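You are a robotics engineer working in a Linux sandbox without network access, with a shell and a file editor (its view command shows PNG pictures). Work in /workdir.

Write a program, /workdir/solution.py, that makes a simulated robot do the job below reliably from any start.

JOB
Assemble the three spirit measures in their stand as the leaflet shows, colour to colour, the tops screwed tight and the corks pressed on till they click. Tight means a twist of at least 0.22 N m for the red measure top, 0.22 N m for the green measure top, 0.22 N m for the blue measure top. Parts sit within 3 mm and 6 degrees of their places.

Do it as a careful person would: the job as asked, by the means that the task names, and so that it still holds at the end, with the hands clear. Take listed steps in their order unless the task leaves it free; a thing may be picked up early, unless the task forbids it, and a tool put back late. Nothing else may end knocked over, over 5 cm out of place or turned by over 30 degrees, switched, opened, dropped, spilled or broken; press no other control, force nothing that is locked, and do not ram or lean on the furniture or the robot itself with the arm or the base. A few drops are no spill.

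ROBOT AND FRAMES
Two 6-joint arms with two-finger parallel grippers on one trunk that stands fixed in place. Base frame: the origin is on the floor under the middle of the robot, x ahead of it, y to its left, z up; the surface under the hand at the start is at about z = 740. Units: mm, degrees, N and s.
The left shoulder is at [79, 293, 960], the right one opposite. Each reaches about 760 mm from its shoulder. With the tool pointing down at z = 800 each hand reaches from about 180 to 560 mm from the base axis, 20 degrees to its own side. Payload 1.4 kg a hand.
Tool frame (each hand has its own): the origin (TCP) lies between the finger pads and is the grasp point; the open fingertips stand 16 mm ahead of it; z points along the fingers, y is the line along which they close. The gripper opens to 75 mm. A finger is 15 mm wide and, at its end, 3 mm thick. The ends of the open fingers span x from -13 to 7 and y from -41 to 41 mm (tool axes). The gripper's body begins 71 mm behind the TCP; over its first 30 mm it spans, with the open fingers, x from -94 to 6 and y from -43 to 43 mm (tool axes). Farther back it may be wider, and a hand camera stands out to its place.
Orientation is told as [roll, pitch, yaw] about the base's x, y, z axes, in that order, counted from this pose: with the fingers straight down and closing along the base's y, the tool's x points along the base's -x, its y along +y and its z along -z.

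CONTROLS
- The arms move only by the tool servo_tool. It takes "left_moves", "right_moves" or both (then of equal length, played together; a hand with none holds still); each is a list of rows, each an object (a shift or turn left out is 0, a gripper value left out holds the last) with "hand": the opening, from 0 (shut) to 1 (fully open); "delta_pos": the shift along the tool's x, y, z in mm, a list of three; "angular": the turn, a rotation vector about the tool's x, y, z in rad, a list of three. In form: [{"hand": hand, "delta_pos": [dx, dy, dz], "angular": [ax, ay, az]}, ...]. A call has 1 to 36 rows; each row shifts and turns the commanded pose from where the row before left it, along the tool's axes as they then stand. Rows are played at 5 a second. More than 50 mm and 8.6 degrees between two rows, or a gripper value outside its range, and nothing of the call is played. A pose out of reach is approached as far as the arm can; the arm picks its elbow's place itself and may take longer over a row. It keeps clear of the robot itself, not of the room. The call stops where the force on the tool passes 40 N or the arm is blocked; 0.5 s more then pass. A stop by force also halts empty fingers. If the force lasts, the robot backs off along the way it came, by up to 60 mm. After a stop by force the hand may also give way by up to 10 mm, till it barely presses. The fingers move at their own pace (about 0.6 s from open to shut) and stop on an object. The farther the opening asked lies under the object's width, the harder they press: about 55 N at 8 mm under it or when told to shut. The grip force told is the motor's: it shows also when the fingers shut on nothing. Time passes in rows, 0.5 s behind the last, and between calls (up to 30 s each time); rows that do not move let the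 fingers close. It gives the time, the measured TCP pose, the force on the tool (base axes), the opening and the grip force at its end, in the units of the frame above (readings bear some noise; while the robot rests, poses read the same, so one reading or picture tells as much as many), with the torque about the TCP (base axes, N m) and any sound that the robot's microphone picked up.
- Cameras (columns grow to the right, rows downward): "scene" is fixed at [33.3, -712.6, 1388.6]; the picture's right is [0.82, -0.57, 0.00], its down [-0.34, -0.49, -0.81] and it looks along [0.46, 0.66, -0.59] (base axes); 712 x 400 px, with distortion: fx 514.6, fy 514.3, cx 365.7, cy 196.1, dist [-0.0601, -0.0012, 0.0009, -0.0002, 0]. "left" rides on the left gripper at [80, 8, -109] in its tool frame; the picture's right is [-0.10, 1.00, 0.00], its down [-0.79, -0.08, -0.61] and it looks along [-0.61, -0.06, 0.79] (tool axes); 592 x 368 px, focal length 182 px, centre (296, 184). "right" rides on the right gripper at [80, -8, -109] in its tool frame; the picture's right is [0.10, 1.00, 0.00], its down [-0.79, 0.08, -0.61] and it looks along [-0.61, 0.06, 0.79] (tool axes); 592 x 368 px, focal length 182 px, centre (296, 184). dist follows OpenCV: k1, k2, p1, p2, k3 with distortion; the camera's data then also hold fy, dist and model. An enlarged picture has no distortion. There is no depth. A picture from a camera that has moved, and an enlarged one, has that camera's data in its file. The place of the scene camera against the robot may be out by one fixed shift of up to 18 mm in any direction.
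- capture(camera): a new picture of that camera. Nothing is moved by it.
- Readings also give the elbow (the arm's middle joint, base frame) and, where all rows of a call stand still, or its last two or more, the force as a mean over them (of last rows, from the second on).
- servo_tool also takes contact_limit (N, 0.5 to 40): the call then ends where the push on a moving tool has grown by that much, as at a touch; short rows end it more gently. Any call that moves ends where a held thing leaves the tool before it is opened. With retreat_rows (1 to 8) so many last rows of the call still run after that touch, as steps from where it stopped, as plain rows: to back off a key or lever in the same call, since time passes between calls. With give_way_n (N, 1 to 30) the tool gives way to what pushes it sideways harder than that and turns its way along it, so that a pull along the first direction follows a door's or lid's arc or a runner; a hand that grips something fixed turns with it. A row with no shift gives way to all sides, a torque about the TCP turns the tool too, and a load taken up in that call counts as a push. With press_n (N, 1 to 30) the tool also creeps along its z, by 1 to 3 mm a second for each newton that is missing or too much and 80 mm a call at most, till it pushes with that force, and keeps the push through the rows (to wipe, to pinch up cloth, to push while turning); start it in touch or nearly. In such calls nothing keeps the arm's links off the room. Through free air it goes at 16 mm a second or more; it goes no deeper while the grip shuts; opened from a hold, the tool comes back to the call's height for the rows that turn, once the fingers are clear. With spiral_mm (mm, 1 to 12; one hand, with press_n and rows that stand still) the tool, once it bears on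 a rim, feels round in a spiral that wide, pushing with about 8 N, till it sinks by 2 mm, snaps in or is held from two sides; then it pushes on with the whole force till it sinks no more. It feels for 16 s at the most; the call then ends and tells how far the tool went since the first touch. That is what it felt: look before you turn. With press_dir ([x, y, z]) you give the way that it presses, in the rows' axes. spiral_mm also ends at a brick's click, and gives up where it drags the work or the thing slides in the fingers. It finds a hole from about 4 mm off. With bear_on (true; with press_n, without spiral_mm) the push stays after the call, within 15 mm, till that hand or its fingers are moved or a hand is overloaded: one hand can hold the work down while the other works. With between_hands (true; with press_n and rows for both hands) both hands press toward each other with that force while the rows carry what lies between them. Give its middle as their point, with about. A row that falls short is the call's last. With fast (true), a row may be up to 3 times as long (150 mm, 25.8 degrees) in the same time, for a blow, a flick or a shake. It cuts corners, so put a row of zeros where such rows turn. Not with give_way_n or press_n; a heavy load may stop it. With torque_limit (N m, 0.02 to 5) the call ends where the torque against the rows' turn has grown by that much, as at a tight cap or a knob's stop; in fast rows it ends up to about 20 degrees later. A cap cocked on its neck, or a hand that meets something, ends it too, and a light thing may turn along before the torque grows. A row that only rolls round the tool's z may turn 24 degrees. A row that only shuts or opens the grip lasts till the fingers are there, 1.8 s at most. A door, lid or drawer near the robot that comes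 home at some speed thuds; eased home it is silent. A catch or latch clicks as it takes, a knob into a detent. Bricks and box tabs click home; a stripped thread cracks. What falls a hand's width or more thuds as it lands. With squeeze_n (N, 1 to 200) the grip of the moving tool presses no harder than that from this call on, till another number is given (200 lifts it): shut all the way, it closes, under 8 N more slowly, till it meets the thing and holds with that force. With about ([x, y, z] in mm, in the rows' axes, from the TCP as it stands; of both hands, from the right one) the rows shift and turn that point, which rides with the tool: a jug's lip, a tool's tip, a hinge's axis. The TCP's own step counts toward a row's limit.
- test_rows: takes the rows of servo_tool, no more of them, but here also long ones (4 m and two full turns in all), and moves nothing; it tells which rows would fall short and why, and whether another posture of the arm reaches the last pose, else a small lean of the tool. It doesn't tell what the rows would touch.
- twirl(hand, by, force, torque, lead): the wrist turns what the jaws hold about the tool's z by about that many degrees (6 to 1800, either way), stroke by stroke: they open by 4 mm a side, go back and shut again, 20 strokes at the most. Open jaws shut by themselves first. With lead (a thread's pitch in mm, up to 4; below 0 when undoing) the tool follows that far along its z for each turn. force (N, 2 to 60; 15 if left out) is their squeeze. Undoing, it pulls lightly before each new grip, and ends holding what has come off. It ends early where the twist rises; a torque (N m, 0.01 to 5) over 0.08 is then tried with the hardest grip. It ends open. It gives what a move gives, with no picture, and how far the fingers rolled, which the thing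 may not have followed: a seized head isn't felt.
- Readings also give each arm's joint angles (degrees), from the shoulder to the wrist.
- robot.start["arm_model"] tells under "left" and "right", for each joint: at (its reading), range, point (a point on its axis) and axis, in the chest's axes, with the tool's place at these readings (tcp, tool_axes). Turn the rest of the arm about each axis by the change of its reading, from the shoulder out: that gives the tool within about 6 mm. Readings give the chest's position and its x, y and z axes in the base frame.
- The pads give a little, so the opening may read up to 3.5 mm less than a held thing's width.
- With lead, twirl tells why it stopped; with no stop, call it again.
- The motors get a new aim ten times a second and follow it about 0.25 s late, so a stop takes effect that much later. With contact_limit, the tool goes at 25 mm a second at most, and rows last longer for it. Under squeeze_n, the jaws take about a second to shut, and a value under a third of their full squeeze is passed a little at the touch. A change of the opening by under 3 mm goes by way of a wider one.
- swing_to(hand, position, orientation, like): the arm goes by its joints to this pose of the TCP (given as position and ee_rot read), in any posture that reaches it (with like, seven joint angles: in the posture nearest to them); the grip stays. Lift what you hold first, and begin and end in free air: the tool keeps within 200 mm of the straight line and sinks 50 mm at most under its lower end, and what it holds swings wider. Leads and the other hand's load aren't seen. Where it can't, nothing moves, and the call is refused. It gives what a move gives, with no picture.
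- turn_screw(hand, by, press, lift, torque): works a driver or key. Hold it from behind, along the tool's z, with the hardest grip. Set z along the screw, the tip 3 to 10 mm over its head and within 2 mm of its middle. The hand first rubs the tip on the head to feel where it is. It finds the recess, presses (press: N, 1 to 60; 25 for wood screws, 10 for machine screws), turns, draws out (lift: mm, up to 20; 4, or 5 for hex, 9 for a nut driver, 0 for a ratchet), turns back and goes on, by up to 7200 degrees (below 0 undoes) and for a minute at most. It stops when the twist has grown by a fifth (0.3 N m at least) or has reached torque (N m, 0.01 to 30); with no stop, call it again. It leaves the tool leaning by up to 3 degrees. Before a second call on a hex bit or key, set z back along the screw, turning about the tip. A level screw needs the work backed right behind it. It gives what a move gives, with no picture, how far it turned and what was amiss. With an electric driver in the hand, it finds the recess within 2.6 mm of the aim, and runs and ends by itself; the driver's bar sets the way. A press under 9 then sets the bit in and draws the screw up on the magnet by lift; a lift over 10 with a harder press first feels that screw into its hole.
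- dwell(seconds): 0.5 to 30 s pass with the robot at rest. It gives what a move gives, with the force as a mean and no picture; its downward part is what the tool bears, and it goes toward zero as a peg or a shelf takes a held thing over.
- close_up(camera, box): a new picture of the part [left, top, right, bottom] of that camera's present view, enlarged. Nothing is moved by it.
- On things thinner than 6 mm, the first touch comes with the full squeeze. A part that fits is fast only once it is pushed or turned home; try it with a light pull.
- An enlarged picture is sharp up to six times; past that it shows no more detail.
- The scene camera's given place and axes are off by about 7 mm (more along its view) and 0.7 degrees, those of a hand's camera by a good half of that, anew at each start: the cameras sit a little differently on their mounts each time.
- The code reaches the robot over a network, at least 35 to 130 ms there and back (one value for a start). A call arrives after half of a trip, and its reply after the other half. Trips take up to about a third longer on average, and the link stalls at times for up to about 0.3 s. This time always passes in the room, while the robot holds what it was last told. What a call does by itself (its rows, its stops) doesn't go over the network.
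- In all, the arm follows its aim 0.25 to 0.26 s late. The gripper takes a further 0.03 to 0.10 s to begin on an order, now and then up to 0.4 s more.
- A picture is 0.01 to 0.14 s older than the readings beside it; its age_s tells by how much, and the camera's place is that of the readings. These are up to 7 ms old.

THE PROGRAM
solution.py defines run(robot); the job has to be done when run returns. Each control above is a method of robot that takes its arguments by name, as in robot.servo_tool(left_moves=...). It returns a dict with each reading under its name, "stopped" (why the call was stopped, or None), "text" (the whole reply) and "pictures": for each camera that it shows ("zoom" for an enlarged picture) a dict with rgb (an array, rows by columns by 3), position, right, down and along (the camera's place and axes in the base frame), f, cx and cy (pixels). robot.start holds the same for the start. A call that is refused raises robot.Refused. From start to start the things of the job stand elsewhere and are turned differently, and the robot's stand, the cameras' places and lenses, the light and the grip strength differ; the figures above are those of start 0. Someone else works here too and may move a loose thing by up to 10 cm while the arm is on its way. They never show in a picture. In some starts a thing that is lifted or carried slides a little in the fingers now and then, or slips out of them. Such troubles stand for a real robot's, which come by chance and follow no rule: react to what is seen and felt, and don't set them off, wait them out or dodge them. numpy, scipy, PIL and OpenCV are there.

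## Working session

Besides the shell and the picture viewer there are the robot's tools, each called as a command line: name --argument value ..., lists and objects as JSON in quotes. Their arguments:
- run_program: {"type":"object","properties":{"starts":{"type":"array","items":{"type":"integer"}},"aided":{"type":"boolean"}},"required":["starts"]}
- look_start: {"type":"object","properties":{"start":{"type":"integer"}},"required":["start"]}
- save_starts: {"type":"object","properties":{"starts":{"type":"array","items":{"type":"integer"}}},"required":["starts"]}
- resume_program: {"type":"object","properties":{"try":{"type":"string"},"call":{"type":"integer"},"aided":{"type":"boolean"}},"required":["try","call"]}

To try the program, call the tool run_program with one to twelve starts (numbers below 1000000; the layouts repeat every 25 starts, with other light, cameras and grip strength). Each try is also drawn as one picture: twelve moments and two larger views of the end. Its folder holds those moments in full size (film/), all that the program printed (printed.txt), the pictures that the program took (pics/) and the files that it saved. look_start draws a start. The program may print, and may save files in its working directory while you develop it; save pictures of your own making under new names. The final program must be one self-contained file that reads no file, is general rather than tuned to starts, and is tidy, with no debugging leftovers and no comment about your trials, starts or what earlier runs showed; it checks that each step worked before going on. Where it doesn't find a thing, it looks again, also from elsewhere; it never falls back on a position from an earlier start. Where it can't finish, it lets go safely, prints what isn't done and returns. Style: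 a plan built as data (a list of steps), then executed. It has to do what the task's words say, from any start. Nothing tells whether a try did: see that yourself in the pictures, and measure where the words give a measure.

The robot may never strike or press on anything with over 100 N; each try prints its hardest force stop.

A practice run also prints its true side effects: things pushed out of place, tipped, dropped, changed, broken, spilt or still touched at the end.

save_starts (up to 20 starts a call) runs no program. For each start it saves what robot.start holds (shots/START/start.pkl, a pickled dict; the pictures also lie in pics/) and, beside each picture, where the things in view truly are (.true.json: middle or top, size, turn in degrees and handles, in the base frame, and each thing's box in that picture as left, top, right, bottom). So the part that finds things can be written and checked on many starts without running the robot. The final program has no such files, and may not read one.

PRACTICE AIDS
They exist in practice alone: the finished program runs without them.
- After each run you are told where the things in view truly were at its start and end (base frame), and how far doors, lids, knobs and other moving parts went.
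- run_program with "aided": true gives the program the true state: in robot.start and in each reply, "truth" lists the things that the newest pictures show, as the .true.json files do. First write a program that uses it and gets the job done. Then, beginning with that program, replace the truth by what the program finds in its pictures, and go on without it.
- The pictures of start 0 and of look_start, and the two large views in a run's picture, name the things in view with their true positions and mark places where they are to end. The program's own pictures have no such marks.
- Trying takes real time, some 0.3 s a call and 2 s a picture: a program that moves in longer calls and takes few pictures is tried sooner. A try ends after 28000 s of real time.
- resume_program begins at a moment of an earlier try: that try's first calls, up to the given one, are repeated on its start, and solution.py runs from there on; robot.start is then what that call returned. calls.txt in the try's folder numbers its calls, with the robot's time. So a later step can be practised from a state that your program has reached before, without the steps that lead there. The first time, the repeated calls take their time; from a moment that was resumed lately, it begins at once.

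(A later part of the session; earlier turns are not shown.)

```bash
cd /workdir; ls; wc -l dev/*.py; cat build.sh; ls runs | tail -5
```

```text
a1.py
a2.py
a3.py
a4.py
a5.py
a6.py
a7.py
b2.py
bench.py
bias.py
build.sh
c9.py
dev
e10.py
e11.py
e12.py
e13.py
e6.py
e7.py
e8.py
e9.py
layouts.pkl
lint.py
old
out.txt
p2.py
pics
plantest.py
rb.sh
refit.py
refit2.py
runs
shots
solution.py
st.py
start0
sv.py
sv2.py
test.pkl
   111 dev/a_kin.py
   337 dev/b_vision.py
   183 dev/c_shapes.py
   282 dev/d_arm.py
    37 dev/dbg.py
   146 dev/e_room.py
    66 dev/f_calib.py
    80 dev/g_survey.py
   275 dev/h_plan.py
   157 dev/i_job.py
   175 dev/j_work.py
   256 dev/k_fit.py
    79 dev/l_main.py
    12 dev/mont.py
    18 dev/plot.py
    64 dev/tools.py
  2278 total
#!/bin/bash
cd /workdir; cat dev/[a-z]_*.py dev/dbg.py "$@" > solution.py; python3 -c "import ast;ast.parse(open('/workdir/solution.py').read())"
019_start4
019_start5
019_start7
019_start8
019_start9
```

```bash
cd /workdir; cat dev/h_plan.py
```

```text
# ---------------------------------------------------------------- choosing grips and places
HEADINGS = np.arange(0.0, 360.0, 7.5)
FITTING_LEANS = (16, 22, 28, 34, 40, 46)
STYLES = ('low', 'high', 'tip', 'girth')
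CARRYING = ([(lean, 'low') for lean in (-30, -20, -10, 0, 10, 20, 30, 38, 46)] + [(lean, 'high') for lean in (46, 51, 56, 61)]
            + [(lean, 'tip') for lean in (52, 57, 62, 67)])
RIGHTING = [(lean, style) for lean in (40, 48, 56, 64, 72, 80, 88, 96) for style in ('low', 'high')]
SLANTING = [(lean, 'tip', s * roll) for lean, roll in ((63, 22), (66, 32), (69, 42)) for s in (1, -1)]
ANY_WAY = [(s * lean, 'girth') for lean in range(40, 181, 14) for s in (1, -1)]
SAFE_TILT = {'body': 12, 'spool': 28, 'glass': 16, 'top': 40, 'cork': 28}      # from which a part falls back upright
HOVER = 14.0
GOOD_MERIT = 5.0


def turned(degrees):
    return Pose(rot(2, np.radians(degrees)))


class Hold:
    """The tool's pose in a part's frame, and the part's width between the fingers."""

    def __init__(self, pose, width):
        self.pose, self.width = pose, width


def hold_on(part, lean, style='low', roll=0.0):
    """A grip across the part, the fingers leaning from its axis.

    The higher styles reach farther; 'tip' uses the very fingertips, and 'girth' the part's widest place.
    """
    h, R = part.height, tool_rot(0, lean, roll)
    level, width = {'body': ((BOSS + 9, 7.7), (h - 24, 7.7), (h - 16, 7.7), (33, 41.8)),
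                    'spool': ((7, 15), (10, 15), (12.5, 15), (3, 21)),
                    'glass': ((h - 22, 40), (h - 16, 40), (h - 12, 40), (h / 2, 40)),
                    'top': ((3, 43), (DISC + 3, 16), (DISC + 7, 16), (7, 43)),
                    'cork': ((8.5, 25.5), (14, 24.6), (18.5, 24), (3, 31))}[part.kind][STYLES.index(style)]
    pad = PAD + [0, 0, 4.5 * (style == 'tip')]
    lowest_corner = 0 if style == 'girth' else (16 - pad[2]) * R[2, 2] - 7 * abs(R[2, 0])
    return Hold(Pose(R, UP * (level - lowest_corner) - R @ pad), width)


def standing(part, hold):
    """How a part held like this is set on the table: upright, or tilted just enough for the hand to stay clear."""
    balls = hand_points('left', hold.width + 16)
    balls = balls[balls[:, 3] > 0]
    back = np.cross(UP, hold.pose.axis)
    for tilt in range(0, SAFE_TILT[part.kind] + 1, 4):
        stance = part.resting(rotvec(np.radians(tilt) * back / max(np.linalg.norm(back), 1e-6)))
        if ((stance * hold.pose)(balls[:, :3])[:, 2] - balls[:, 3]).min() > 8:
            return stance
    return None


def seat(part):
    """Heights of the part's underside in its measure: at home, where it has to find its way in, and clear above."""
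    h = GLASS[part.colour]
    tip = h + ROD_OVER
    return {'body': (0, RIM - FLOOR, RIM - FLOOR + HOVER), 'spool': (BOSS, tip, tip + HOVER),
            'glass': (CUP, BOSS, tip + HOVER), 'top': (CUP + h, tip, tip + 2 * HOVER),
            'cork': (CUP + h + DISC, CUP + h + 34, CUP + h + 34 + HOVER)}[part.kind]


def merit(arm, R, t, lift, balls, obstacles, least_slack=4.0):
    """How well the arm can stand at these tool poses and rise from them; below zero it cannot."""
    q, slack = ik(arm.side, t, R)
    score = 0.6 * np.minimum(np.minimum(slack - least_slack, ik(arm.side, t + UP * lift, R)[1] - 4), 26)
    good = np.flatnonzero(score > 0)
    for height in np.linspace(0, lift, int(lift / 30) + 2):
        clear = obstacles.clearance(balls, R[good], t[good] + UP * height)
        score[good] = np.minimum(score[good], np.minimum(clear - 4, 10 + 0.3 * np.minimum(clear - 14, 18)))
        good = good[score[good] > 0]
    sight = PAD + np.outer([0.2, 0.35, 0.5, 0.65, 0.8], arm.mount.t - PAD)
    in_view = obstacles.distance(np.einsum('nij,kj->nki', R[good], sight) + t[good, None]).min(1)
    score[good] *= np.clip(0.6 + in_view / 50, 0.45, 1) * (1 - (q[good, 4] ** 2 + 0.5 * q[good, 5] ** 2) / 12)
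    return score


def grip_merits(arm, pose, holds, lift, obstacles, least_slack=4.0):
    """The merit of each hold (rows) from each heading (columns) on a part at this pose."""
    turns = pose.R @ rot(2, np.radians(HEADINGS))
    return np.array([merit(arm, turns @ hold.pose.R, turns @ hold.pose.t + pose.t, lift,
                           hand_points(arm.side, hold.width + 22), obstacles, least_slack) for hold in holds])


def best_pair(taking, putting, turns):
    """The grip that serves best at both ends if the part is turned by so many headings: merit, row, column, turn."""
    both = np.array([[taking, np.roll(putting, -turn, 1)] for turn in turns])
    scores = np.where(both.min(1) > 0, 0.7 * both.min(1) + 0.3 * both.mean(1), -1)
    k, row, column = np.unravel_index(np.argmax(scores), scores.shape)
    return scores[k, row, column], row, column, turns[k]


class Move:
    """A part to take, with which arm and hold, and the pose to leave it in on the table (None: in its measure)."""

    def __init__(self, merit, part=None, arm=None, hold=None, target=None):
        self.merit, self.part, self.arm, self.hold, self.target = merit, part, arm, hold, target


class Planner:
    """Works out how a part gets to its measure: with one grip or, failing that, by way of a free spot."""

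    def __init__(self, arms, room):
        self.arms, self.room = arms, room

    def beneath(self, part, pose):
        """The part, and the measure that it is in or on at this pose."""
        own = [other for colour in COLOURS if np.linalg.norm((self.room.pocket(colour).t - pose.t)[:2]) < 12
               for other in self.room.measure(colour) if other.place == 'stand']
        return [part] + own

    def rise(self, part, pose):
        """How far the hand must rise from its grip to be clear above the part, and the part above its measure."""
        over_part = pose(part.block())[:, 2].max() - pose(hold_on(part, 0).pose(PAD))[2] + 22
        pocket = self.room.pocket(part.colour).t
        over_measure = pocket[2] + seat(part)[2] - pose.t[2] if np.linalg.norm((pocket - pose.t)[:2]) < 40 else 0
        return max(over_part, over_measure, 40.0)

    def merits(self, arm, part, pose, holds, without=(), finished=False):
        """The merits of holds on a part; one that is seen at about the table's height is taken to rest on it."""
        above = part.lowest(pose) - TABLE
        pose = pose.nudged(-UP * above * (above < 4))
        obstacles = self.room.obstacles([*self.beneath(part, pose), *without], finished)
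        merits = grip_merits(arm, pose, holds, self.rise(part, pose), obstacles)
        for tried in part.failed:
            if np.linalg.norm((tried.t - pose(holds[0].pose.t))[:2]) < 40:
                R = np.array([pose.R @ rot(2, np.radians(HEADINGS)) @ hold.pose.R for hold in holds])
                apart = np.degrees(np.arccos(np.clip(((R * tried.R).sum((2, 3)) - 1) / 2, -1, 1)))
                merits *= np.clip(0.4 + apart / 50, 0.4, 1)
        return merits

    def taking(self, part, pose, ways, **options):
        """For each arm: the arm, those of these holds with which the part can be stood down again, and their merits."""
        holds = [hold for hold in (hold_on(part, *way) for way in ways) if standing(part, hold)]
        return [(arm, holds, self.merits(arm, part, pose, holds, **options)) for arm in self.arms.values()]

    def fitting_merits(self, arm, part, holds):
        """The merits at the part's seat; the camera sees best from the stand's front, and not too flatly."""
        home = self.room.pocket(part.colour) * Pose(t=UP * seat(part)[0])
        backs = np.array([home.R @ rot(2, np.radians(HEADINGS)) @ hold.pose.R[:, 0] for hold in holds])
        facing = -unit(backs[..., :2]) @ self.room.stand.R[:2, 0]
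        leans = np.degrees(np.arccos([-hold.pose.axis[2] for hold in holds]))[:, None]
        return self.merits(arm, part, home, holds) * np.clip(0.45 + 0.75 * facing, 0.3, 1) * np.minimum(1.34 - 0.012 * leans, 1)

    def fitting_turns(self, part):
        return range(0, len(HEADINGS), len(HEADINGS) // 2 if part.kind == 'body' else 1)

    def fitting_pose(self, arm):
        """The best pose of the tool with the part that it holds at home; None if there is none."""
        part, hold = arm.held, Hold(arm.grasp.inv(), arm.width)
        merits = self.fitting_merits(arm, part, [hold])[0]
        best = max(self.fitting_turns(part), key=lambda turn: merits[turn])
        home = self.room.pocket(part.colour) * Pose(t=UP * seat(part)[0])
        return home * turned(HEADINGS[best]) * hold.pose if merits[best] > 0 else None

    def direct(self, part):
        holds, best = [hold_on(part, lean) for lean in FITTING_LEANS], Move(-1)
        for arm in self.arms.values():
            score, row, column, _ = best_pair(self.merits(arm, part, part.pose, holds), self.fitting_merits(arm, part, holds),
                                              self.fitting_turns(part))
            if score > best.merit:
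                best = Move(score, part, arm, Hold(turned(HEADINGS[column]) * holds[row].pose, holds[row].width))
        return best

    def free_spots(self, part, arms, count=6):
        """Places on the table, well clear of all else, that lie handy for these arms."""
        spots = np.array([(x, y, TABLE) for x in range(280, 500, 20) for y in range(-460, 461, 20)], float)
        free = self.room.obstacles([part]).distance(spots + 2 * UP) - part.radius
        costs = sum(np.abs(np.linalg.norm((spots - shoulder(arm.side))[:, :2], axis=1) - 400) for arm in arms) / len(arms)
        costs = costs - 3 * np.minimum(free, 80) + 1e3 * (free < 30)
        chosen = []
        for i in np.argsort(costs):
            if costs[i] < 500 and len(chosen) < count and all(np.linalg.norm(spots[i] - spot) > 50 for spot in chosen):
                chosen.append(spots[i])
        return chosen

    def staged(self, part, options):
        """The best move to a free spot from which the part can go to its measure; options: (arm, holds, merits)."""
        holds, best = [hold_on(part, lean) for lean in FITTING_LEANS], Move(-1)
        fitting = {arm: self.fitting_merits(arm, part, holds) for arm in self.arms.values()}
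        fitter = max(fitting, key=lambda arm: np.sort(fitting[arm], None)[-12:].sum())
        for arm, carrying, taking in options:
            rows = np.flatnonzero(taking.max(1) > max(best.merit, 0))
            carrying, taking = [carrying[row] for row in rows], taking[rows]
            stances = [standing(part, hold) for hold in carrying]
            for spot in self.free_spots(part, [arm, fitter]) if carrying and all(stances) else ():
                put_holds = [Hold(stance * hold.pose, hold.width) for stance, hold in zip(stances, carrying)]
                putting = self.merits(arm, part, Pose(t=spot), put_holds)
                retaking = self.merits(fitter, part, Pose(t=spot), holds)
                for turn in range(len(HEADINGS)):
                    first, row, column, _ = best_pair(taking, putting, [turn])
                    if first > best.merit:
                        second = best_pair(np.roll(retaking, -turn, 1), fitting[fitter], self.fitting_turns(part))[0]
                        score = min(first, second) * (0.9 + 0.1 * max(first, second) / 16)
                        if score > best.merit:
                            heading = turned(HEADINGS[column])
                            target = Pose(t=spot) * turned(HEADINGS[turn]) * heading * stances[row] * heading.inv()
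                            best = Move(score, part, arm, Hold(heading * carrying[row].pose, carrying[row].width), target)
        return best

    def laid_down(self, arm):
        """The best move that lays the held part on its side so that it can be stood up with the next grip."""
        part, best = arm.held, Move(-1)
        tilt, turn = np.radians(FALLEN[part.kind][0])
        for spot, heading in itertools.product(self.free_spots(part, [arm], 3), range(0, 360, 30)):
            options = [part.resting(tool_rot(heading, lean) @ arm.grasp.R).nudged(spot) for lean in range(-30, 51, 10)]
            for pose in sorted(options, key=lambda pose: abs(np.arccos(pose.axis[2]) - tilt))[:4]:
                put = self.merits(arm, part, pose, [Hold(arm.grasp.inv(), arm.width)])[0, 0]
                if put > max(best.merit, 0) and abs(np.arccos(pose.axis[2]) - tilt) < 0.75:
                    R = rot(2, np.arctan2(pose.axis[1], pose.axis[0])) @ rot(1, tilt) @ rot(2, turn)
                    again = max(merits.max() for _, _, merits in self.taking(part, part.resting(R).nudged(spot), RIGHTING))
                    best = max(best, Move(min(put, again), part, arm, None, pose), key=lambda move: move.merit)
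                    break
        return best

    def putting_down(self, arm):
        """The pose in which the held part is best left on the table."""
        part, hold = arm.held, Hold(arm.grasp.inv(), arm.width)
        move = self.staged(part, [(arm, [hold], 20.0 * (HEADINGS == 0)[None])])
        move = move if move.merit > 0 else self.laid_down(arm)
        if move.merit <= 0:
            raise Stuck(f'there is no place to set the {part} down')
        return move.target

    def taking_merit(self, part, **options):
        ways = CARRYING if part.pose.axis[2] > 0.9 else RIGHTING
        return max(merits.max() for _, _, merits in self.taking(part, part.pose, ways, **options))

    def to_free_spot(self, part):
        """The best way to a free spot: with a plain grip, else with a slanting one; a fallen part is stood up or turned."""
        if part.pose.axis[2] > 0.9:
            best = self.staged(part, self.taking(part, part.pose, CARRYING))
            return best if best.merit > 0 else self.staged(part, self.taking(part, part.pose, SLANTING))
        best, holds = self.staged(part, self.taking(part, part.pose, RIGHTING)), [hold_on(part, *way) for way in ANY_WAY]
        for arm in self.arms.values() if best.merit < 2.5 else ():
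            merits = 0.4 * self.merits(arm, part, part.pose, holds)
            row, column = np.unravel_index(np.argmax(merits), merits.shape)
            if merits[row, column] > best.merit * (1 + 9 * part.staged):
                hold = Hold(turned(HEADINGS[column]) * holds[row].pose, holds[row].width)
                best = Move(merits[row, column], part, arm, hold, part.pose)
        return best

    def next_move(self, part, staged=False):
        """What to take next for this part's sake: the part itself, or a neighbour that is in the way."""
        best = Move(-1) if staged or part.pose.axis[2] < 0.9 else self.direct(part)
        if best.merit < (0.5 if part.staged else GOOD_MERIT):
            move = self.to_free_spot(part)
            best = move if move.merit > best.merit + 2 * (best.merit > 0.5) else best
        others = [other for other in self.room.placed([part]) if other.place == 'table'] if best.merit < 1 else []
        for other in sorted(others, key=lambda other: np.linalg.norm(other.pose.t - part.pose.t))[:5]:
            if self.taking_merit(part, without=[other]) > max(best.merit, 0) + 1.5:
                move = self.to_free_spot(other)
                if move.merit > 0:
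                    return move
        if best.merit <= 0:
            raise Stuck(f'the {part} cannot be reached')
        return best

    def screwing(self, top):
        """The arm, hold and two headings for the longest easy stroke on a top."""
        holds, best = [hold_on(top, lean) for lean in (22, 26, 30, 35, 40, 45, 50)], (0,)
        obstacles = self.room.obstacles(self.beneath(top, top.pose))
        for arm in self.arms.values():
            merits = grip_merits(arm, Pose(t=top.pose.t), holds, 40, obstacles, 22)
            merits *= np.array([1, 1, 1, 0.94, 0.86, 0.76, 0.64])[:, None]
            for steps in (5, 7, 9, 11):
                least = np.min([np.roll(merits, -k, 1) for k in range(steps + 1)], 0)
                row, column = np.unravel_index(np.argmax(least), least.shape)
                if least[row, column] * steps > best[0]:
                    best = least[row, column] * steps, arm, holds[row], HEADINGS[column] + 7.5 * steps, HEADINGS[column]
        if not best[0]:
            raise Stuck(f'there is no room to turn the {top}')
        return best[1:]
```

```bash
cd /workdir; cat dev/a_kin.py dev/c_shapes.py dev/e_room.py
```

```text
import itertools

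import numpy as np
import cv2
from scipy import ndimage
from scipy.optimize import least_squares
from scipy.spatial import ConvexHull

# ---------------------------------------------------------------- geometry and kinematics
UP = np.array([0.0, 0.0, 1.0])
DOWN = np.diag([-1.0, 1.0, -1.0])          # tool axes with the fingers straight down
SIGN = {'left': -1.0, 'right': 1.0}
UPPER, FORE, FORE_UP, WRIST, TOOL_Z, TOOL_X, HUB = 264.0, 245.0, 60.0, 74.0, 166.3, 44.0, 20.0
Q_MIN = np.radians([-145.0, -85.0, -85.0, -175.0, -85.0, -115.0])
Q_MAX = np.radians([145.0, 115.0, 83.0, -5.0, 85.0, 115.0])


def unit(v):
    return v / np.linalg.norm(v, axis=-1, keepdims=True)


def rotvec(v):
    return cv2.Rodrigues(np.asarray(v, float))[0]


def rotlog(R):
    w = 0.5 * np.array([R[2, 1] - R[1, 2], R[0, 2] - R[2, 0], R[1, 0] - R[0, 1]])
    s, c = np.linalg.norm(w), 0.5 * (np.trace(R) - 1)
    if s < 1e-7:
        return w if c > 0 else cv2.Rodrigues(R)[0].ravel()
    return w / s * np.arctan2(s, c)


def rot(axis, a):
    """Turn(s) about a base axis; a may be an array."""
    a = np.asarray(a, float)
    R = np.zeros(a.shape + (3, 3))
    i, j = (axis + 1) % 3, (axis + 2) % 3
    R[..., axis, axis] = 1
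    R[..., i, i] = R[..., j, j] = np.cos(a)
    R[..., j, i] = np.sin(a)
    R[..., i, j] = -np.sin(a)
    return R


def tool_rot(heading, lean, roll=0.0):
    """Tool axes (columns) for fingers that lean from straight down toward a heading (degrees)."""
    return rot(2, np.radians(heading)) @ rot(1, -np.radians(lean)) @ DOWN @ rot(2, np.radians(roll))


def shoulder(side):
    return np.array([60.0, -300.0 * SIGN[side], 960.0])


def chain(side, q):
    """Joint frames for joint angles q: points, axes, TCP and tool axes."""
    R1 = rot(2, q[0])
    R2, R3, R4 = R1 @ rot(1, q[1]), R1 @ rot(1, q[1] + q[2]), R1 @ rot(1, q[1] + q[2] + q[3])
    R5 = R4 @ rot(0, -q[4])
    R = R5 @ rot(2, -q[5]) @ DOWN
    p1 = shoulder(side)
    p2 = p1 + HUB * R1[:, 0]
    p3 = p2 + UPPER * R2[:, 2]
    p4 = p3 + FORE * R3[:, 0] + FORE_UP * R3[:, 2]
    p5 = p4 - WRIST * R4[:, 2]
    tcp = p5 + TOOL_Z * R[:, 2] + TOOL_X * R[:, 0]
    y = R1[:, 1]
    return np.array([p1, p2, p3, p4, p5, p5]), np.array([UP, y, y, y, -R4[:, 0], R[:, 2]]), tcp, R


def fk(side, q):
    return chain(side, q)[2:]


def jacobian(side, q, at=None):
    points, axes, tcp, _ = chain(side, q)
    return np.vstack([np.cross(axes, (tcp if at is None else at) - points).T, axes.T])


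def ik(side, p, R):
    """Joint angles for tool poses (arrays allowed) and the slack left before the arm is straight or at a limit."""
    z = R[..., 2]
    w = p - TOOL_Z * z - TOOL_X * R[..., 0] - shoulder(side)
    q1 = np.arctan2(w[..., 1], w[..., 0])
    c, s = np.cos(q1), np.sin(q1)
    out, across = z[..., 0] * c + z[..., 1] * s, -z[..., 0] * s + z[..., 1] * c
    pitch = np.arctan2(-out, -z[..., 2])
    q5 = -np.arcsin(np.clip(across, -1, 1))
    M = np.swapaxes(rot(2, q1) @ rot(1, pitch) @ rot(0, -q5), -1, -2) @ R @ DOWN
    q6 = -np.arctan2(M[..., 1, 0], M[..., 0, 0])
    r = np.hypot(w[..., 0], w[..., 1]) - HUB + WRIST * np.sin(pitch)
    h = w[..., 2] + WRIST * np.cos(pitch)
    d, fore = np.hypot(r, h), np.hypot(FORE, FORE_UP)
    bend = np.arccos(np.clip((d * d - UPPER ** 2 - fore ** 2) / (2 * UPPER * fore), -1, 1))
    q2 = np.arctan2(r, h) - np.arctan2(fore * np.sin(bend), UPPER + fore * np.cos(bend))
    q3 = bend - np.arctan2(FORE, FORE_UP)
    q = np.stack([q1, q2, q3, pitch - q2 - q3, q5, q6], -1)
    margin = np.degrees(np.minimum(q - Q_MIN, Q_MAX - q).min(-1))
    return q, np.minimum(UPPER + fore - d, 2 * margin)


def read_joints(side, reply):
    """Joint angles from a reply, refined by the more finely told elbow and tool places."""
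    a = np.radians(reply[side + '_joint angles'])
    s = SIGN[side]
    told = np.array([s * a[0], a[1], a[3] - np.pi / 2, a[4] - np.pi / 2, s * (a[5] - np.pi / 2), s * a[6]])
    points, axes, tcp, _ = chain(side, told)
    J_elbow = np.cross(axes, points[2] - points).T * [1, 1, 0, 0, 0, 0]
    A = np.vstack([np.eye(6) / np.radians(0.04), jacobian(side, told)[:3] / 0.12, J_elbow / 0.12])
    b = np.r_[np.zeros(6), (reply[side + '_position'] - tcp) / 0.12, (reply[side + '_elbow'] - points[2]) / 0.12]
    return told + np.linalg.lstsq(A, b, rcond=None)[0]


# ---------------------------------------------------------------- the things
COLOURS = ('red', 'green', 'blue')
KINDS = ('body', 'spool', 'glass', 'top', 'cork')
GLASS = {'red': 36.0, 'green': 49.0, 'blue': 68.0}      # heights of the sight glasses
CUP, BOSS, ROD_OVER, DISC = 40.0, 45.0, 47.0, 14.0      # heights on a body; the rod's is added to its glass's
PITCH, FLOOR, RIM = 95.0, 6.5, 17.5                     # the stand's pockets
LABEL = np.array([-37.0, 0.0, 7.0])
SHEET = np.array([210.0, 297.0, np.radians(30.0)])      # the leaflet's half width, length and lean


def block(half_x, half_y, z0, z1):
    return np.array([[x, y, z] for x in (-half_x, half_x) for y in (-half_y, half_y) for z in (z0, z1)], float)


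def stand_shape(detail):
    lines = outline(-52, 35.2, -140, 140, FLOOR)
    hulls = [box_planes([-52, -140, -0.5], [35.2, 140, FLOOR])]
    if detail:
        lines += outline(-52, 35.2, -140, 140, -0.5)
    for y in (-PITCH, 0, PITCH):
        lines += outline(-48.05, -25.95, y - 30.1, y + 30.1, LABEL[2])
        if detail:
            lines += outline(-21.75, 21.75, y - 34.8, y + 34.8, RIM) + outline(-21.75, 21.75, y - 34.8, y + 34.8, FLOOR)
            lines += outline(-15.75, 15.75, y - 28.8, y + 28.8, FLOOR) + outline(-17.2, 17.2, y - 30.2, y + 30.2, RIM)
        for x0, x1, y0, y1 in ((-21.75, -17.2, -34.8, 34.8), (17.2, 21.75, -34.8, 34.8),
                               (-21.75, 21.75, -34.8, -30.2), (-21.75, 21.75, 30.2, 34.8)):
            hulls.append(box_planes([x0, y + y0, FLOOR], [x1, y + y1, RIM]))
    return Shape(lines=lines, hulls=hulls)


def part_shape(kind, colour, foot=True):
    h = GLASS.get(colour)
    if kind == 'body':
        tip = h + ROD_OVER
        cones = [(20.9, 26.6, 20.9, 39.4), (16.41, CUP, 16.41, 42.5), (3.8, BOSS, 3.8, tip - 1),
                 (6.4, 5, 6.4, 26.6), (16.41, 42.5, 14.64, BOSS), (3.8, tip - 1, 2.9, tip)]
        lines = [((-23, y, 4.8), (23, y, 4.8)) for y in (-14.5, 14.5)] + [((x, -10, 4.8), (x, 10, 4.8)) for x in (-27.7, 27.7)]
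        return Shape(cones, [(16.41, CUP), (14.64, BOSS), (2.9, tip), (3.8, tip - 10.2)], lines * foot,
                     [box_planes([-27.7, -14.5, 0], [27.7, 14.5, 4.8])] * foot, cones[:3], [(20.69, 26.05, 1)], colour)
    if kind == 'spool':
        return Shape([(10.47, 0, 10.47, 4), (7.47, 4, 7.47, 21)],
                     [(4.28, 0), (10.47, 0), (10.47, 4), (7.47, 4), (7.47, 21), (4.28, 21)])
    if kind == 'glass':
        bands = [(20.1, 2, 1), (20.1, 4.95, -1), (20.1, h - 4.95, 1), (20.1, h - 2.05, -1)]
        return Shape([(19.94, 0, 19.94, h)], [(19.94, h)], bands=bands, colour=colour, through=[band[:2] for band in bands])
    if kind == 'top':
        cones = [(7.97, DISC, 7.97, 32), (21.43, 0, 21.43, DISC), (7.97, 32, 6.78, 34)]
        return Shape(cones, [(4.2, 0), (21.43, DISC), (6.78, 34), (4.2, 34)], sides=cones[:1],
                     bands=[(21.43, 0, 1)], colour=colour)
    return Shape([(15.45, 0, 15.45, 5), (13.19, 5, 11.46, 28)], [(8.41, 0), (15.45, 5), (11.46, 28), (8.41, 28)],
                 bands=[(15.45, 0, 1), (13.19, 5, -1)], colour=colour)


def finger_section(z):
    """How far back a finger reaches along the tool's x at this z, and how thick it is there."""
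    return np.interp(z, [-64, -56, -50, -37, 0, 16], [-100, -100, -77, -52, -19, -6.5]), \
        np.interp(z, [-64, -40, -9, 16], [30, 21, 6.8, 2.8])


def hand_shape(gap):
    """The fingers' outlines as the hand's camera sees them, and the solids of the hand."""
    lines, hulls = [], [box_planes([-100, -43, -95], [7, 43, -64])]
    for s in (1, -1):
        inner = [(5, 0, 16), (-5.9, 0, 16), (-38.9, 0, -30)]
        outer = [(7, 0.8, 16), (7, 2.5, 16), (7, 2.8, 15), (7, 6.8, -8.8), (5.2, 21, -40)]
        for run in (inner, outer[:2], outer[2:]):
            run = [(x, s * (gap / 2 + y), z) for x, y, z in run]
            lines += list(zip(run, run[1:]))
        for levels in ((16, -9), (-9, -37), (-37, -64)):
            hulls.append(hull_planes([(x, s * (gap / 2 + y), z) for z in levels for back, thick in [finger_section(z)]
                                      for x, y in ((back, 0), (back, 0.4 * thick), (7, 0), (7, thick))]))
    return Shape(lines=lines), Shape(hulls=hulls)


def hand_points(side, gap):
    """Balls (x, y, z, radius) that make up the hand, in the tool's frame."""
    balls = []
    for z in (16, 9, 0, -10, -21, -33, -46, -57):
        back, thick = finger_section(z)
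        for x in np.linspace(back, 7, int((7 - back) / (7 if z > -15 else 14)) + 2):
            balls += [(x, s * (gap / 2 + y), z, 0 if z > -15 else 2) for s in (1, -1) for y in (0, thick)]
    balls += [(x, y, -80, 20) for x in (-84, -58, -33, -8) for y in (-28, 0, 28)]
    balls += [(-44, 0, z, 36) for z in (-110, -140)] + [(-44, 0, -170, 62)]
    balls += [(x, -8 * SIGN[side], -123, 9) for x in range(-5, 70, 12)] + [(87, -8 * SIGN[side], -119, 21)]
    return np.array(balls, float)


STAND, STAND_OUTLINE = stand_shape(True), stand_shape(False)
STAND_BLOCK = block(50, 145, 0, RIM) + [-9, 0, 0]
SHEET_CORNERS = np.array([(k * np.sin(SHEET[2]), s * SHEET[0], k * np.cos(SHEET[2]))
                          for k, s in ((0, 1), (0, -1), (SHEET[1], -1), (SHEET[1], 1))])
ROD_TIP = Shape([(3.8, -9, 3.8, -1), (3.8, -1, 2.9, 0)], [(2.9, 0)], sides=[(3.8, -9, 3.8, -1)])
LEAFLET = Shape(lines=list(zip(SHEET_CORNERS, np.roll(SHEET_CORNERS, 1, 0))))


FALLEN = {'body': ((76, 90), (90, 90), (101, 0)), 'spool': ((100, 0), (180, 0)), 'glass': ((90, 0),),
          'top': ((127, 0), (90, 0)), 'cork': ((100, 0), (180, 0))}      # ways to lie: tilt, and turn about the own axis


class Part:
    """A part and what is known of it: its pose (origin in the middle of its underside) and where it is."""

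    def __init__(self, kind, colour):
        self.kind, self.colour = kind, colour
        self.shape = part_shape(kind, None if kind == 'spool' else colour)
        self.height = max(cone[3] for cone in self.shape.cones)
        self.radius = 31.0 if kind == 'body' else max(cone[0] for cone in self.shape.cones)
        self.pose, self.place = None, 'unknown'
        self.failed = []      # poses of the tool in which taking or fitting it was begun and has not come off
        self.staged = False

    def __str__(self):
        return f'spool for the {self.colour} measure' if self.kind == 'spool' else f'{self.colour} {self.kind}'

    def block(self, low=0.0, high=np.inf):
        """The corners of a box round the part, or round a stretch of it."""
        radius = max(r for r, z0, z1 in self.solids() if z0 < high and z1 > low)
        return block(radius, radius, low, min(high, self.height))

    def solids(self):
        """Cylinders (radius, from, to) that hold the part."""
        if self.kind == 'body':
            return [(31, 0, 5), (21, 5, BOSS), (4, BOSS, self.height)]
        return [(max(r0, r1), z0, z1) for r0, z0, r1, z1 in self.shape.cones]

    def lowest(self, pose):
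        """The height of the part's lowest point."""
        rims = np.array(self.shape.cones).reshape(-1, 2)
        heights = rims @ [-np.hypot(*pose.axis[:2]), pose.axis[2]]
        foot = block(26.7, 13.7, 0, 4.8) @ pose.R[2] if self.kind == 'body' else []
        return pose.t[2] + min(np.r_[heights, foot])

    def resting(self, R):
        """The pose in which the part, turned like this, rests on the level z = 0 with its middle over the origin."""
        pose = Pose(R, -R[:, 2] * min(self.height / 2, 40))
        return pose.nudged(-UP * self.lowest(pose))

    def stances(self):
        """All the poses in which the part may have come to rest after a fall."""
        return [Pose()] + [self.resting(rot(2, heading) @ rot(1, np.radians(tilt)) @ rot(2, np.radians(turn)))
                           for tilt, turn in FALLEN[self.kind]
                           for heading in np.radians(np.arange(0, 360, 360 if tilt == 180 else 12))]

    def balls(self):
        """Balls (x, y, z, radius) over the part's surface, in its own frame."""
        angles = np.arange(8) * np.pi / 4
        return np.array([(r * np.cos(a), r * np.sin(a), z, 1) for r, z0, z1 in self.solids()
                         for z in np.linspace(z0, z1, int((z1 - z0) / 20) + 2) for a in angles])


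def colour_masks(rgb):
    """Where a picture is clearly red, green or blue."""
    hsv = cv2.cvtColor(cv2.GaussianBlur(rgb, (0, 0), 0.8), cv2.COLOR_RGB2HSV)
    hue, full, lit = 2 * hsv[..., 0].astype(int), hsv[..., 1], hsv[..., 2] > 28
    return {'red': lit & (full > 120) & ((hue < 14) | (hue > 335)),
            'green': lit & (full > 75) & (hue > 85) & (hue < 170),
            'blue': lit & (full > 100) & (hue > 205) & (hue < 262)}


def find_labels(view, table):
    """The stand's rough pose from its three labels, and the labels' colours from left to right."""
    blobs = []
    for colour, mask in colour_masks(view.rgb).items():
        mask = cv2.morphologyEx(mask.astype(np.uint8), cv2.MORPH_CLOSE, np.ones((3, 3), np.uint8))
        for contour in cv2.findContours(mask, cv2.RETR_EXTERNAL, cv2.CHAIN_APPROX_SIMPLE)[0]:
            if len(contour) >= 4:
                flat = view.on_level(cv2.convexHull(contour)[:, 0], table + LABEL[2])[:, :2].astype(np.float32)
                middle, sides, _ = cv2.minAreaRect(flat)
                if 35 < max(sides) < 85 and 12 < min(sides) < 34:
                    blobs.append((colour, np.array(middle)))
    best, least = None, 25.0
    for trio in itertools.permutations(blobs, 3):
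        colours, (a, b, c) = zip(*trio)
        along = a - c
        misfit = np.linalg.norm(a + c - 2 * b) + 0.5 * abs(np.linalg.norm(along) - 2 * PITCH)
        if len(set(colours)) == 3 and along[1] > abs(along[0]) and misfit < least:
            R = rot(2, np.arctan2(-along[0], along[1]))
            pose = Pose(R, np.r_[b, table + LABEL[2]] - R @ LABEL)
            farther = 2 * PITCH / np.linalg.norm(along) - 1
            best, least = (pose.nudged(farther * (pose.t - view.pose.t)), colours), misfit
    return best


# ---------------------------------------------------------------- the room: what is where, and ways through it
TABLE = 740.0
PLINTH = (Pose(t=[0, 0, 700]), np.array([160.0, 440.0, 195.0]))
WORK_AREA = np.array([[170.0, -660.0], [860.0, 660.0]])


class Stuck(Exception):
    """A step could not be done this way."""


def bearing(side, point):
    """The heading from an arm's shoulder to a point, in degrees."""
    d = point - shoulder(side)
    return np.degrees(np.arctan2(d[..., 1], d[..., 0]))


def stacked(poses):
    return np.array([pose.R for pose in poses]), np.array([pose.t for pose in poses])


class Obstacles:
    """Upright cylinders (x, y, radius, top) and boxes (pose, half sizes) on the table."""

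    def __init__(self, cylinders, boxes):
        self.cylinders, self.boxes = np.array(cylinders, float).reshape(-1, 4), list(boxes)

    def distance(self, points):
        x, y, z = np.moveaxis(points, -1, 0)
        nearest = np.full(x.shape, 1e3)
        for cx, cy, r, top in self.cylinders:
            out, above = np.hypot(x - cx, y - cy) - r, z - top
            nearest = np.minimum(nearest, np.where((out > 0) & (above > 0), np.hypot(out, above), np.maximum(out, above)))
        for pose, half in self.boxes:
            d = np.abs((points - pose.t) @ pose.R) - half
            nearest = np.minimum(nearest, np.linalg.norm(np.maximum(d, 0), axis=-1) + np.minimum(d.max(-1), 0))
        return nearest

    def clearance(self, balls, R, t):
        """For each pose the least distance of the balls from the obstacles; bare points may go close to the table."""
        points = np.einsum('nij,kj->nki', R, balls[:, :3]) + t[:, None]
        over_table = points[..., 2] - TABLE + 20 * (balls[:, 3] <= 1) * (points[..., 2] > TABLE - 2)
        return (np.minimum(self.distance(points), over_table) - balls[:, 3]).min(1)


class Room:
    """The stand, the leaflet and the parts, as far as they have been seen."""

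    def __init__(self):
        self.stand, self.labels, self.leaflet = None, COLOURS, None
        self.parts = {(kind, colour): Part(kind, colour) for kind in KINDS for colour in COLOURS}
        self.surveyed = False

    def pocket(self, colour):
        return self.stand * Pose(rot(2, np.pi / 2), [0, PITCH * (1 - self.labels.index(colour)), FLOOR])

    def measure(self, colour):
        return [self.parts[kind, colour] for kind in KINDS]

    def placed(self, without=()):
        return [part for part in self.parts.values() if part.place in ('table', 'stand') and part not in without]

    def leaflet_box(self):
        """The sheet and its prop; till it has been seen, all the room where it might stand."""
        slope = Pose(rot(1, SHEET[2])) * Pose(t=[60, 0, SHEET[1] / 2])
        half = np.array([60, SHEET[0] if self.leaflet else 500, SHEET[1] / 2])
        return (self.leaflet or Pose(t=[660, 0, TABLE])) * slope, half

    def obstacles(self, without=(), finished=False):
        """What is in the way; with finished, as if the three measures were complete."""
        boxes, cylinders = [PLINTH], [(*shoulder(side)[:2], 58, 1010) for side in SIGN]
        if not self.surveyed:
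            boxes.append((Pose(t=[600, 0, TABLE]), np.array([400.0, 900.0, 118.0])))
        boxes.append(self.leaflet_box())
        if self.stand:
            boxes.append((self.stand * Pose(t=[-8.4, 0, 0]), np.array([44, 162, FLOOR])))
            boxes.append((self.stand, np.array([21.75, PITCH + 34.8, RIM])))
        for part in self.placed(without):
            for r, z0, z1 in part.solids():
                ends = part.pose([[0, 0, z] for z in np.linspace(z0, z1, 1 + int((z1 - z0) * (1 - part.pose.axis[2] ** 2) / 8))])
                top = part.pose([[0, 0, z0], [0, 0, z1]])[:, 2].max() + r * np.hypot(*part.pose.axis[:2])
                cylinders += [(x, y, r, top) for x, y, _ in ends]
        for colour in COLOURS if finished else ():
            x, y, z = self.pocket(colour).t + [0, 0, CUP + GLASS[colour] + DISC]
            cylinders += [(x, y, 22, z), (x, y, 14, z + 28)]
        return Obstacles(cylinders, boxes)

    def screens(self, without=()):
        """What hides things from a camera; a glass does, but for the things that are to be seen inside it."""
        inside = {part.colour for part in without if part.place != 'table'}
        opaque = [(part.shape, part.pose) for part in self.placed(without) if part.kind != 'glass' or part.colour not in inside]
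        if self.leaflet:
            pose, half = self.leaflet_box()
            opaque.append((Shape(hulls=[box_planes(-half, half)]), pose))
        return opaque + ([(STAND, self.stand)] if self.stand else [])


def raised(arm, pose, level):
    """The pose lifted to a level, and drawn in or leaned as far as the arm's reach asks for."""
    pose = pose.nudged(UP * max(level - pose.t[2], 0))
    inward = unit((shoulder(arm.side) - pose.t) * [1, 1, 0])
    for k in range(14):
        for lean in (0, 1):
            option = pose.nudged(inward * 10 * k, np.cross(UP, inward) * np.radians(2.0 * k * lean))
            if arm.reaches(option.R, option.t):
                return option
    return None


def route(arm, goal, obstacles):
    """A joint path from where the arm is to a pose, up and over whatever lies between; None if there is none."""
    start, balls = arm.tool(), arm.balls()
    ends = obstacles.clearance(balls, *stacked([start, goal]))
    best, best_margin = None, -4.0
    for level in [0, *np.arange(min(start.t[2], goal.t[2]) + 25, 1080, 25)]:
        a, b = raised(arm, start, level), raised(arm, goal, level)
        if a is None or b is None:
            continue
        qa, qb = arm.joints(a), arm.joints(b)
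        n = int(max(np.linalg.norm(b.t - a.t) / 34, np.degrees(np.abs(qb - qa).max()) / 6)) + 1
        across = [qa + (qb - qa) * share for share in eased(n)]
        path = (arm.line(a, 150, start) if a.t[2] > start.t[2] + 1 else []) + across
        path += arm.line(goal, 150, b) if b.t[2] > goal.t[2] + 1 else []
        checked = np.vstack([path, (np.array(path) + np.vstack([arm.joints(start), *path[:-1]])) / 2])
        R, t = stacked([arm.pose_at(q) for q in checked])
        from_ends = [np.linalg.norm((t - end.t)[:, :2], axis=1) for end in (start, goal)]
        needed = np.minimum(24, np.minimum(*(clear - 2 + 0.3 * far for clear, far in zip(ends, from_ends))))
        margin = (obstacles.clearance(balls, R, t) - needed).min()
        if margin > best_margin and arm.reaches(R, t, 0).all():
            best, best_margin = path, margin
        if best_margin >= 0:
            break
    return best


def vantages(arm, target, obstacles, distances, leans=(2, 14, 27, 40), turns=(0, -25, 25, -50, 50), above=(14, 25)):
    """Tool poses in free air from which the hand's camera shows the target clear of the fingers."""
    poses = []
    for distance, lean, turn, angle in itertools.product(distances, leans, turns, above):
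        R = tool_rot(bearing(arm.side, target) + turn, lean)
        ray = R @ arm.mount.R @ [0, -np.sin(np.radians(angle)), np.cos(np.radians(angle))]
        poses.append(Pose(R, target - distance * ray - R @ arm.mount.t))
    R, t = stacked(poses)
    good = np.flatnonzero(arm.reaches(R, t, 10))
    return [poses[i] for i in good[obstacles.clearance(arm.balls(), R[good], t[good]) > 22]]
```

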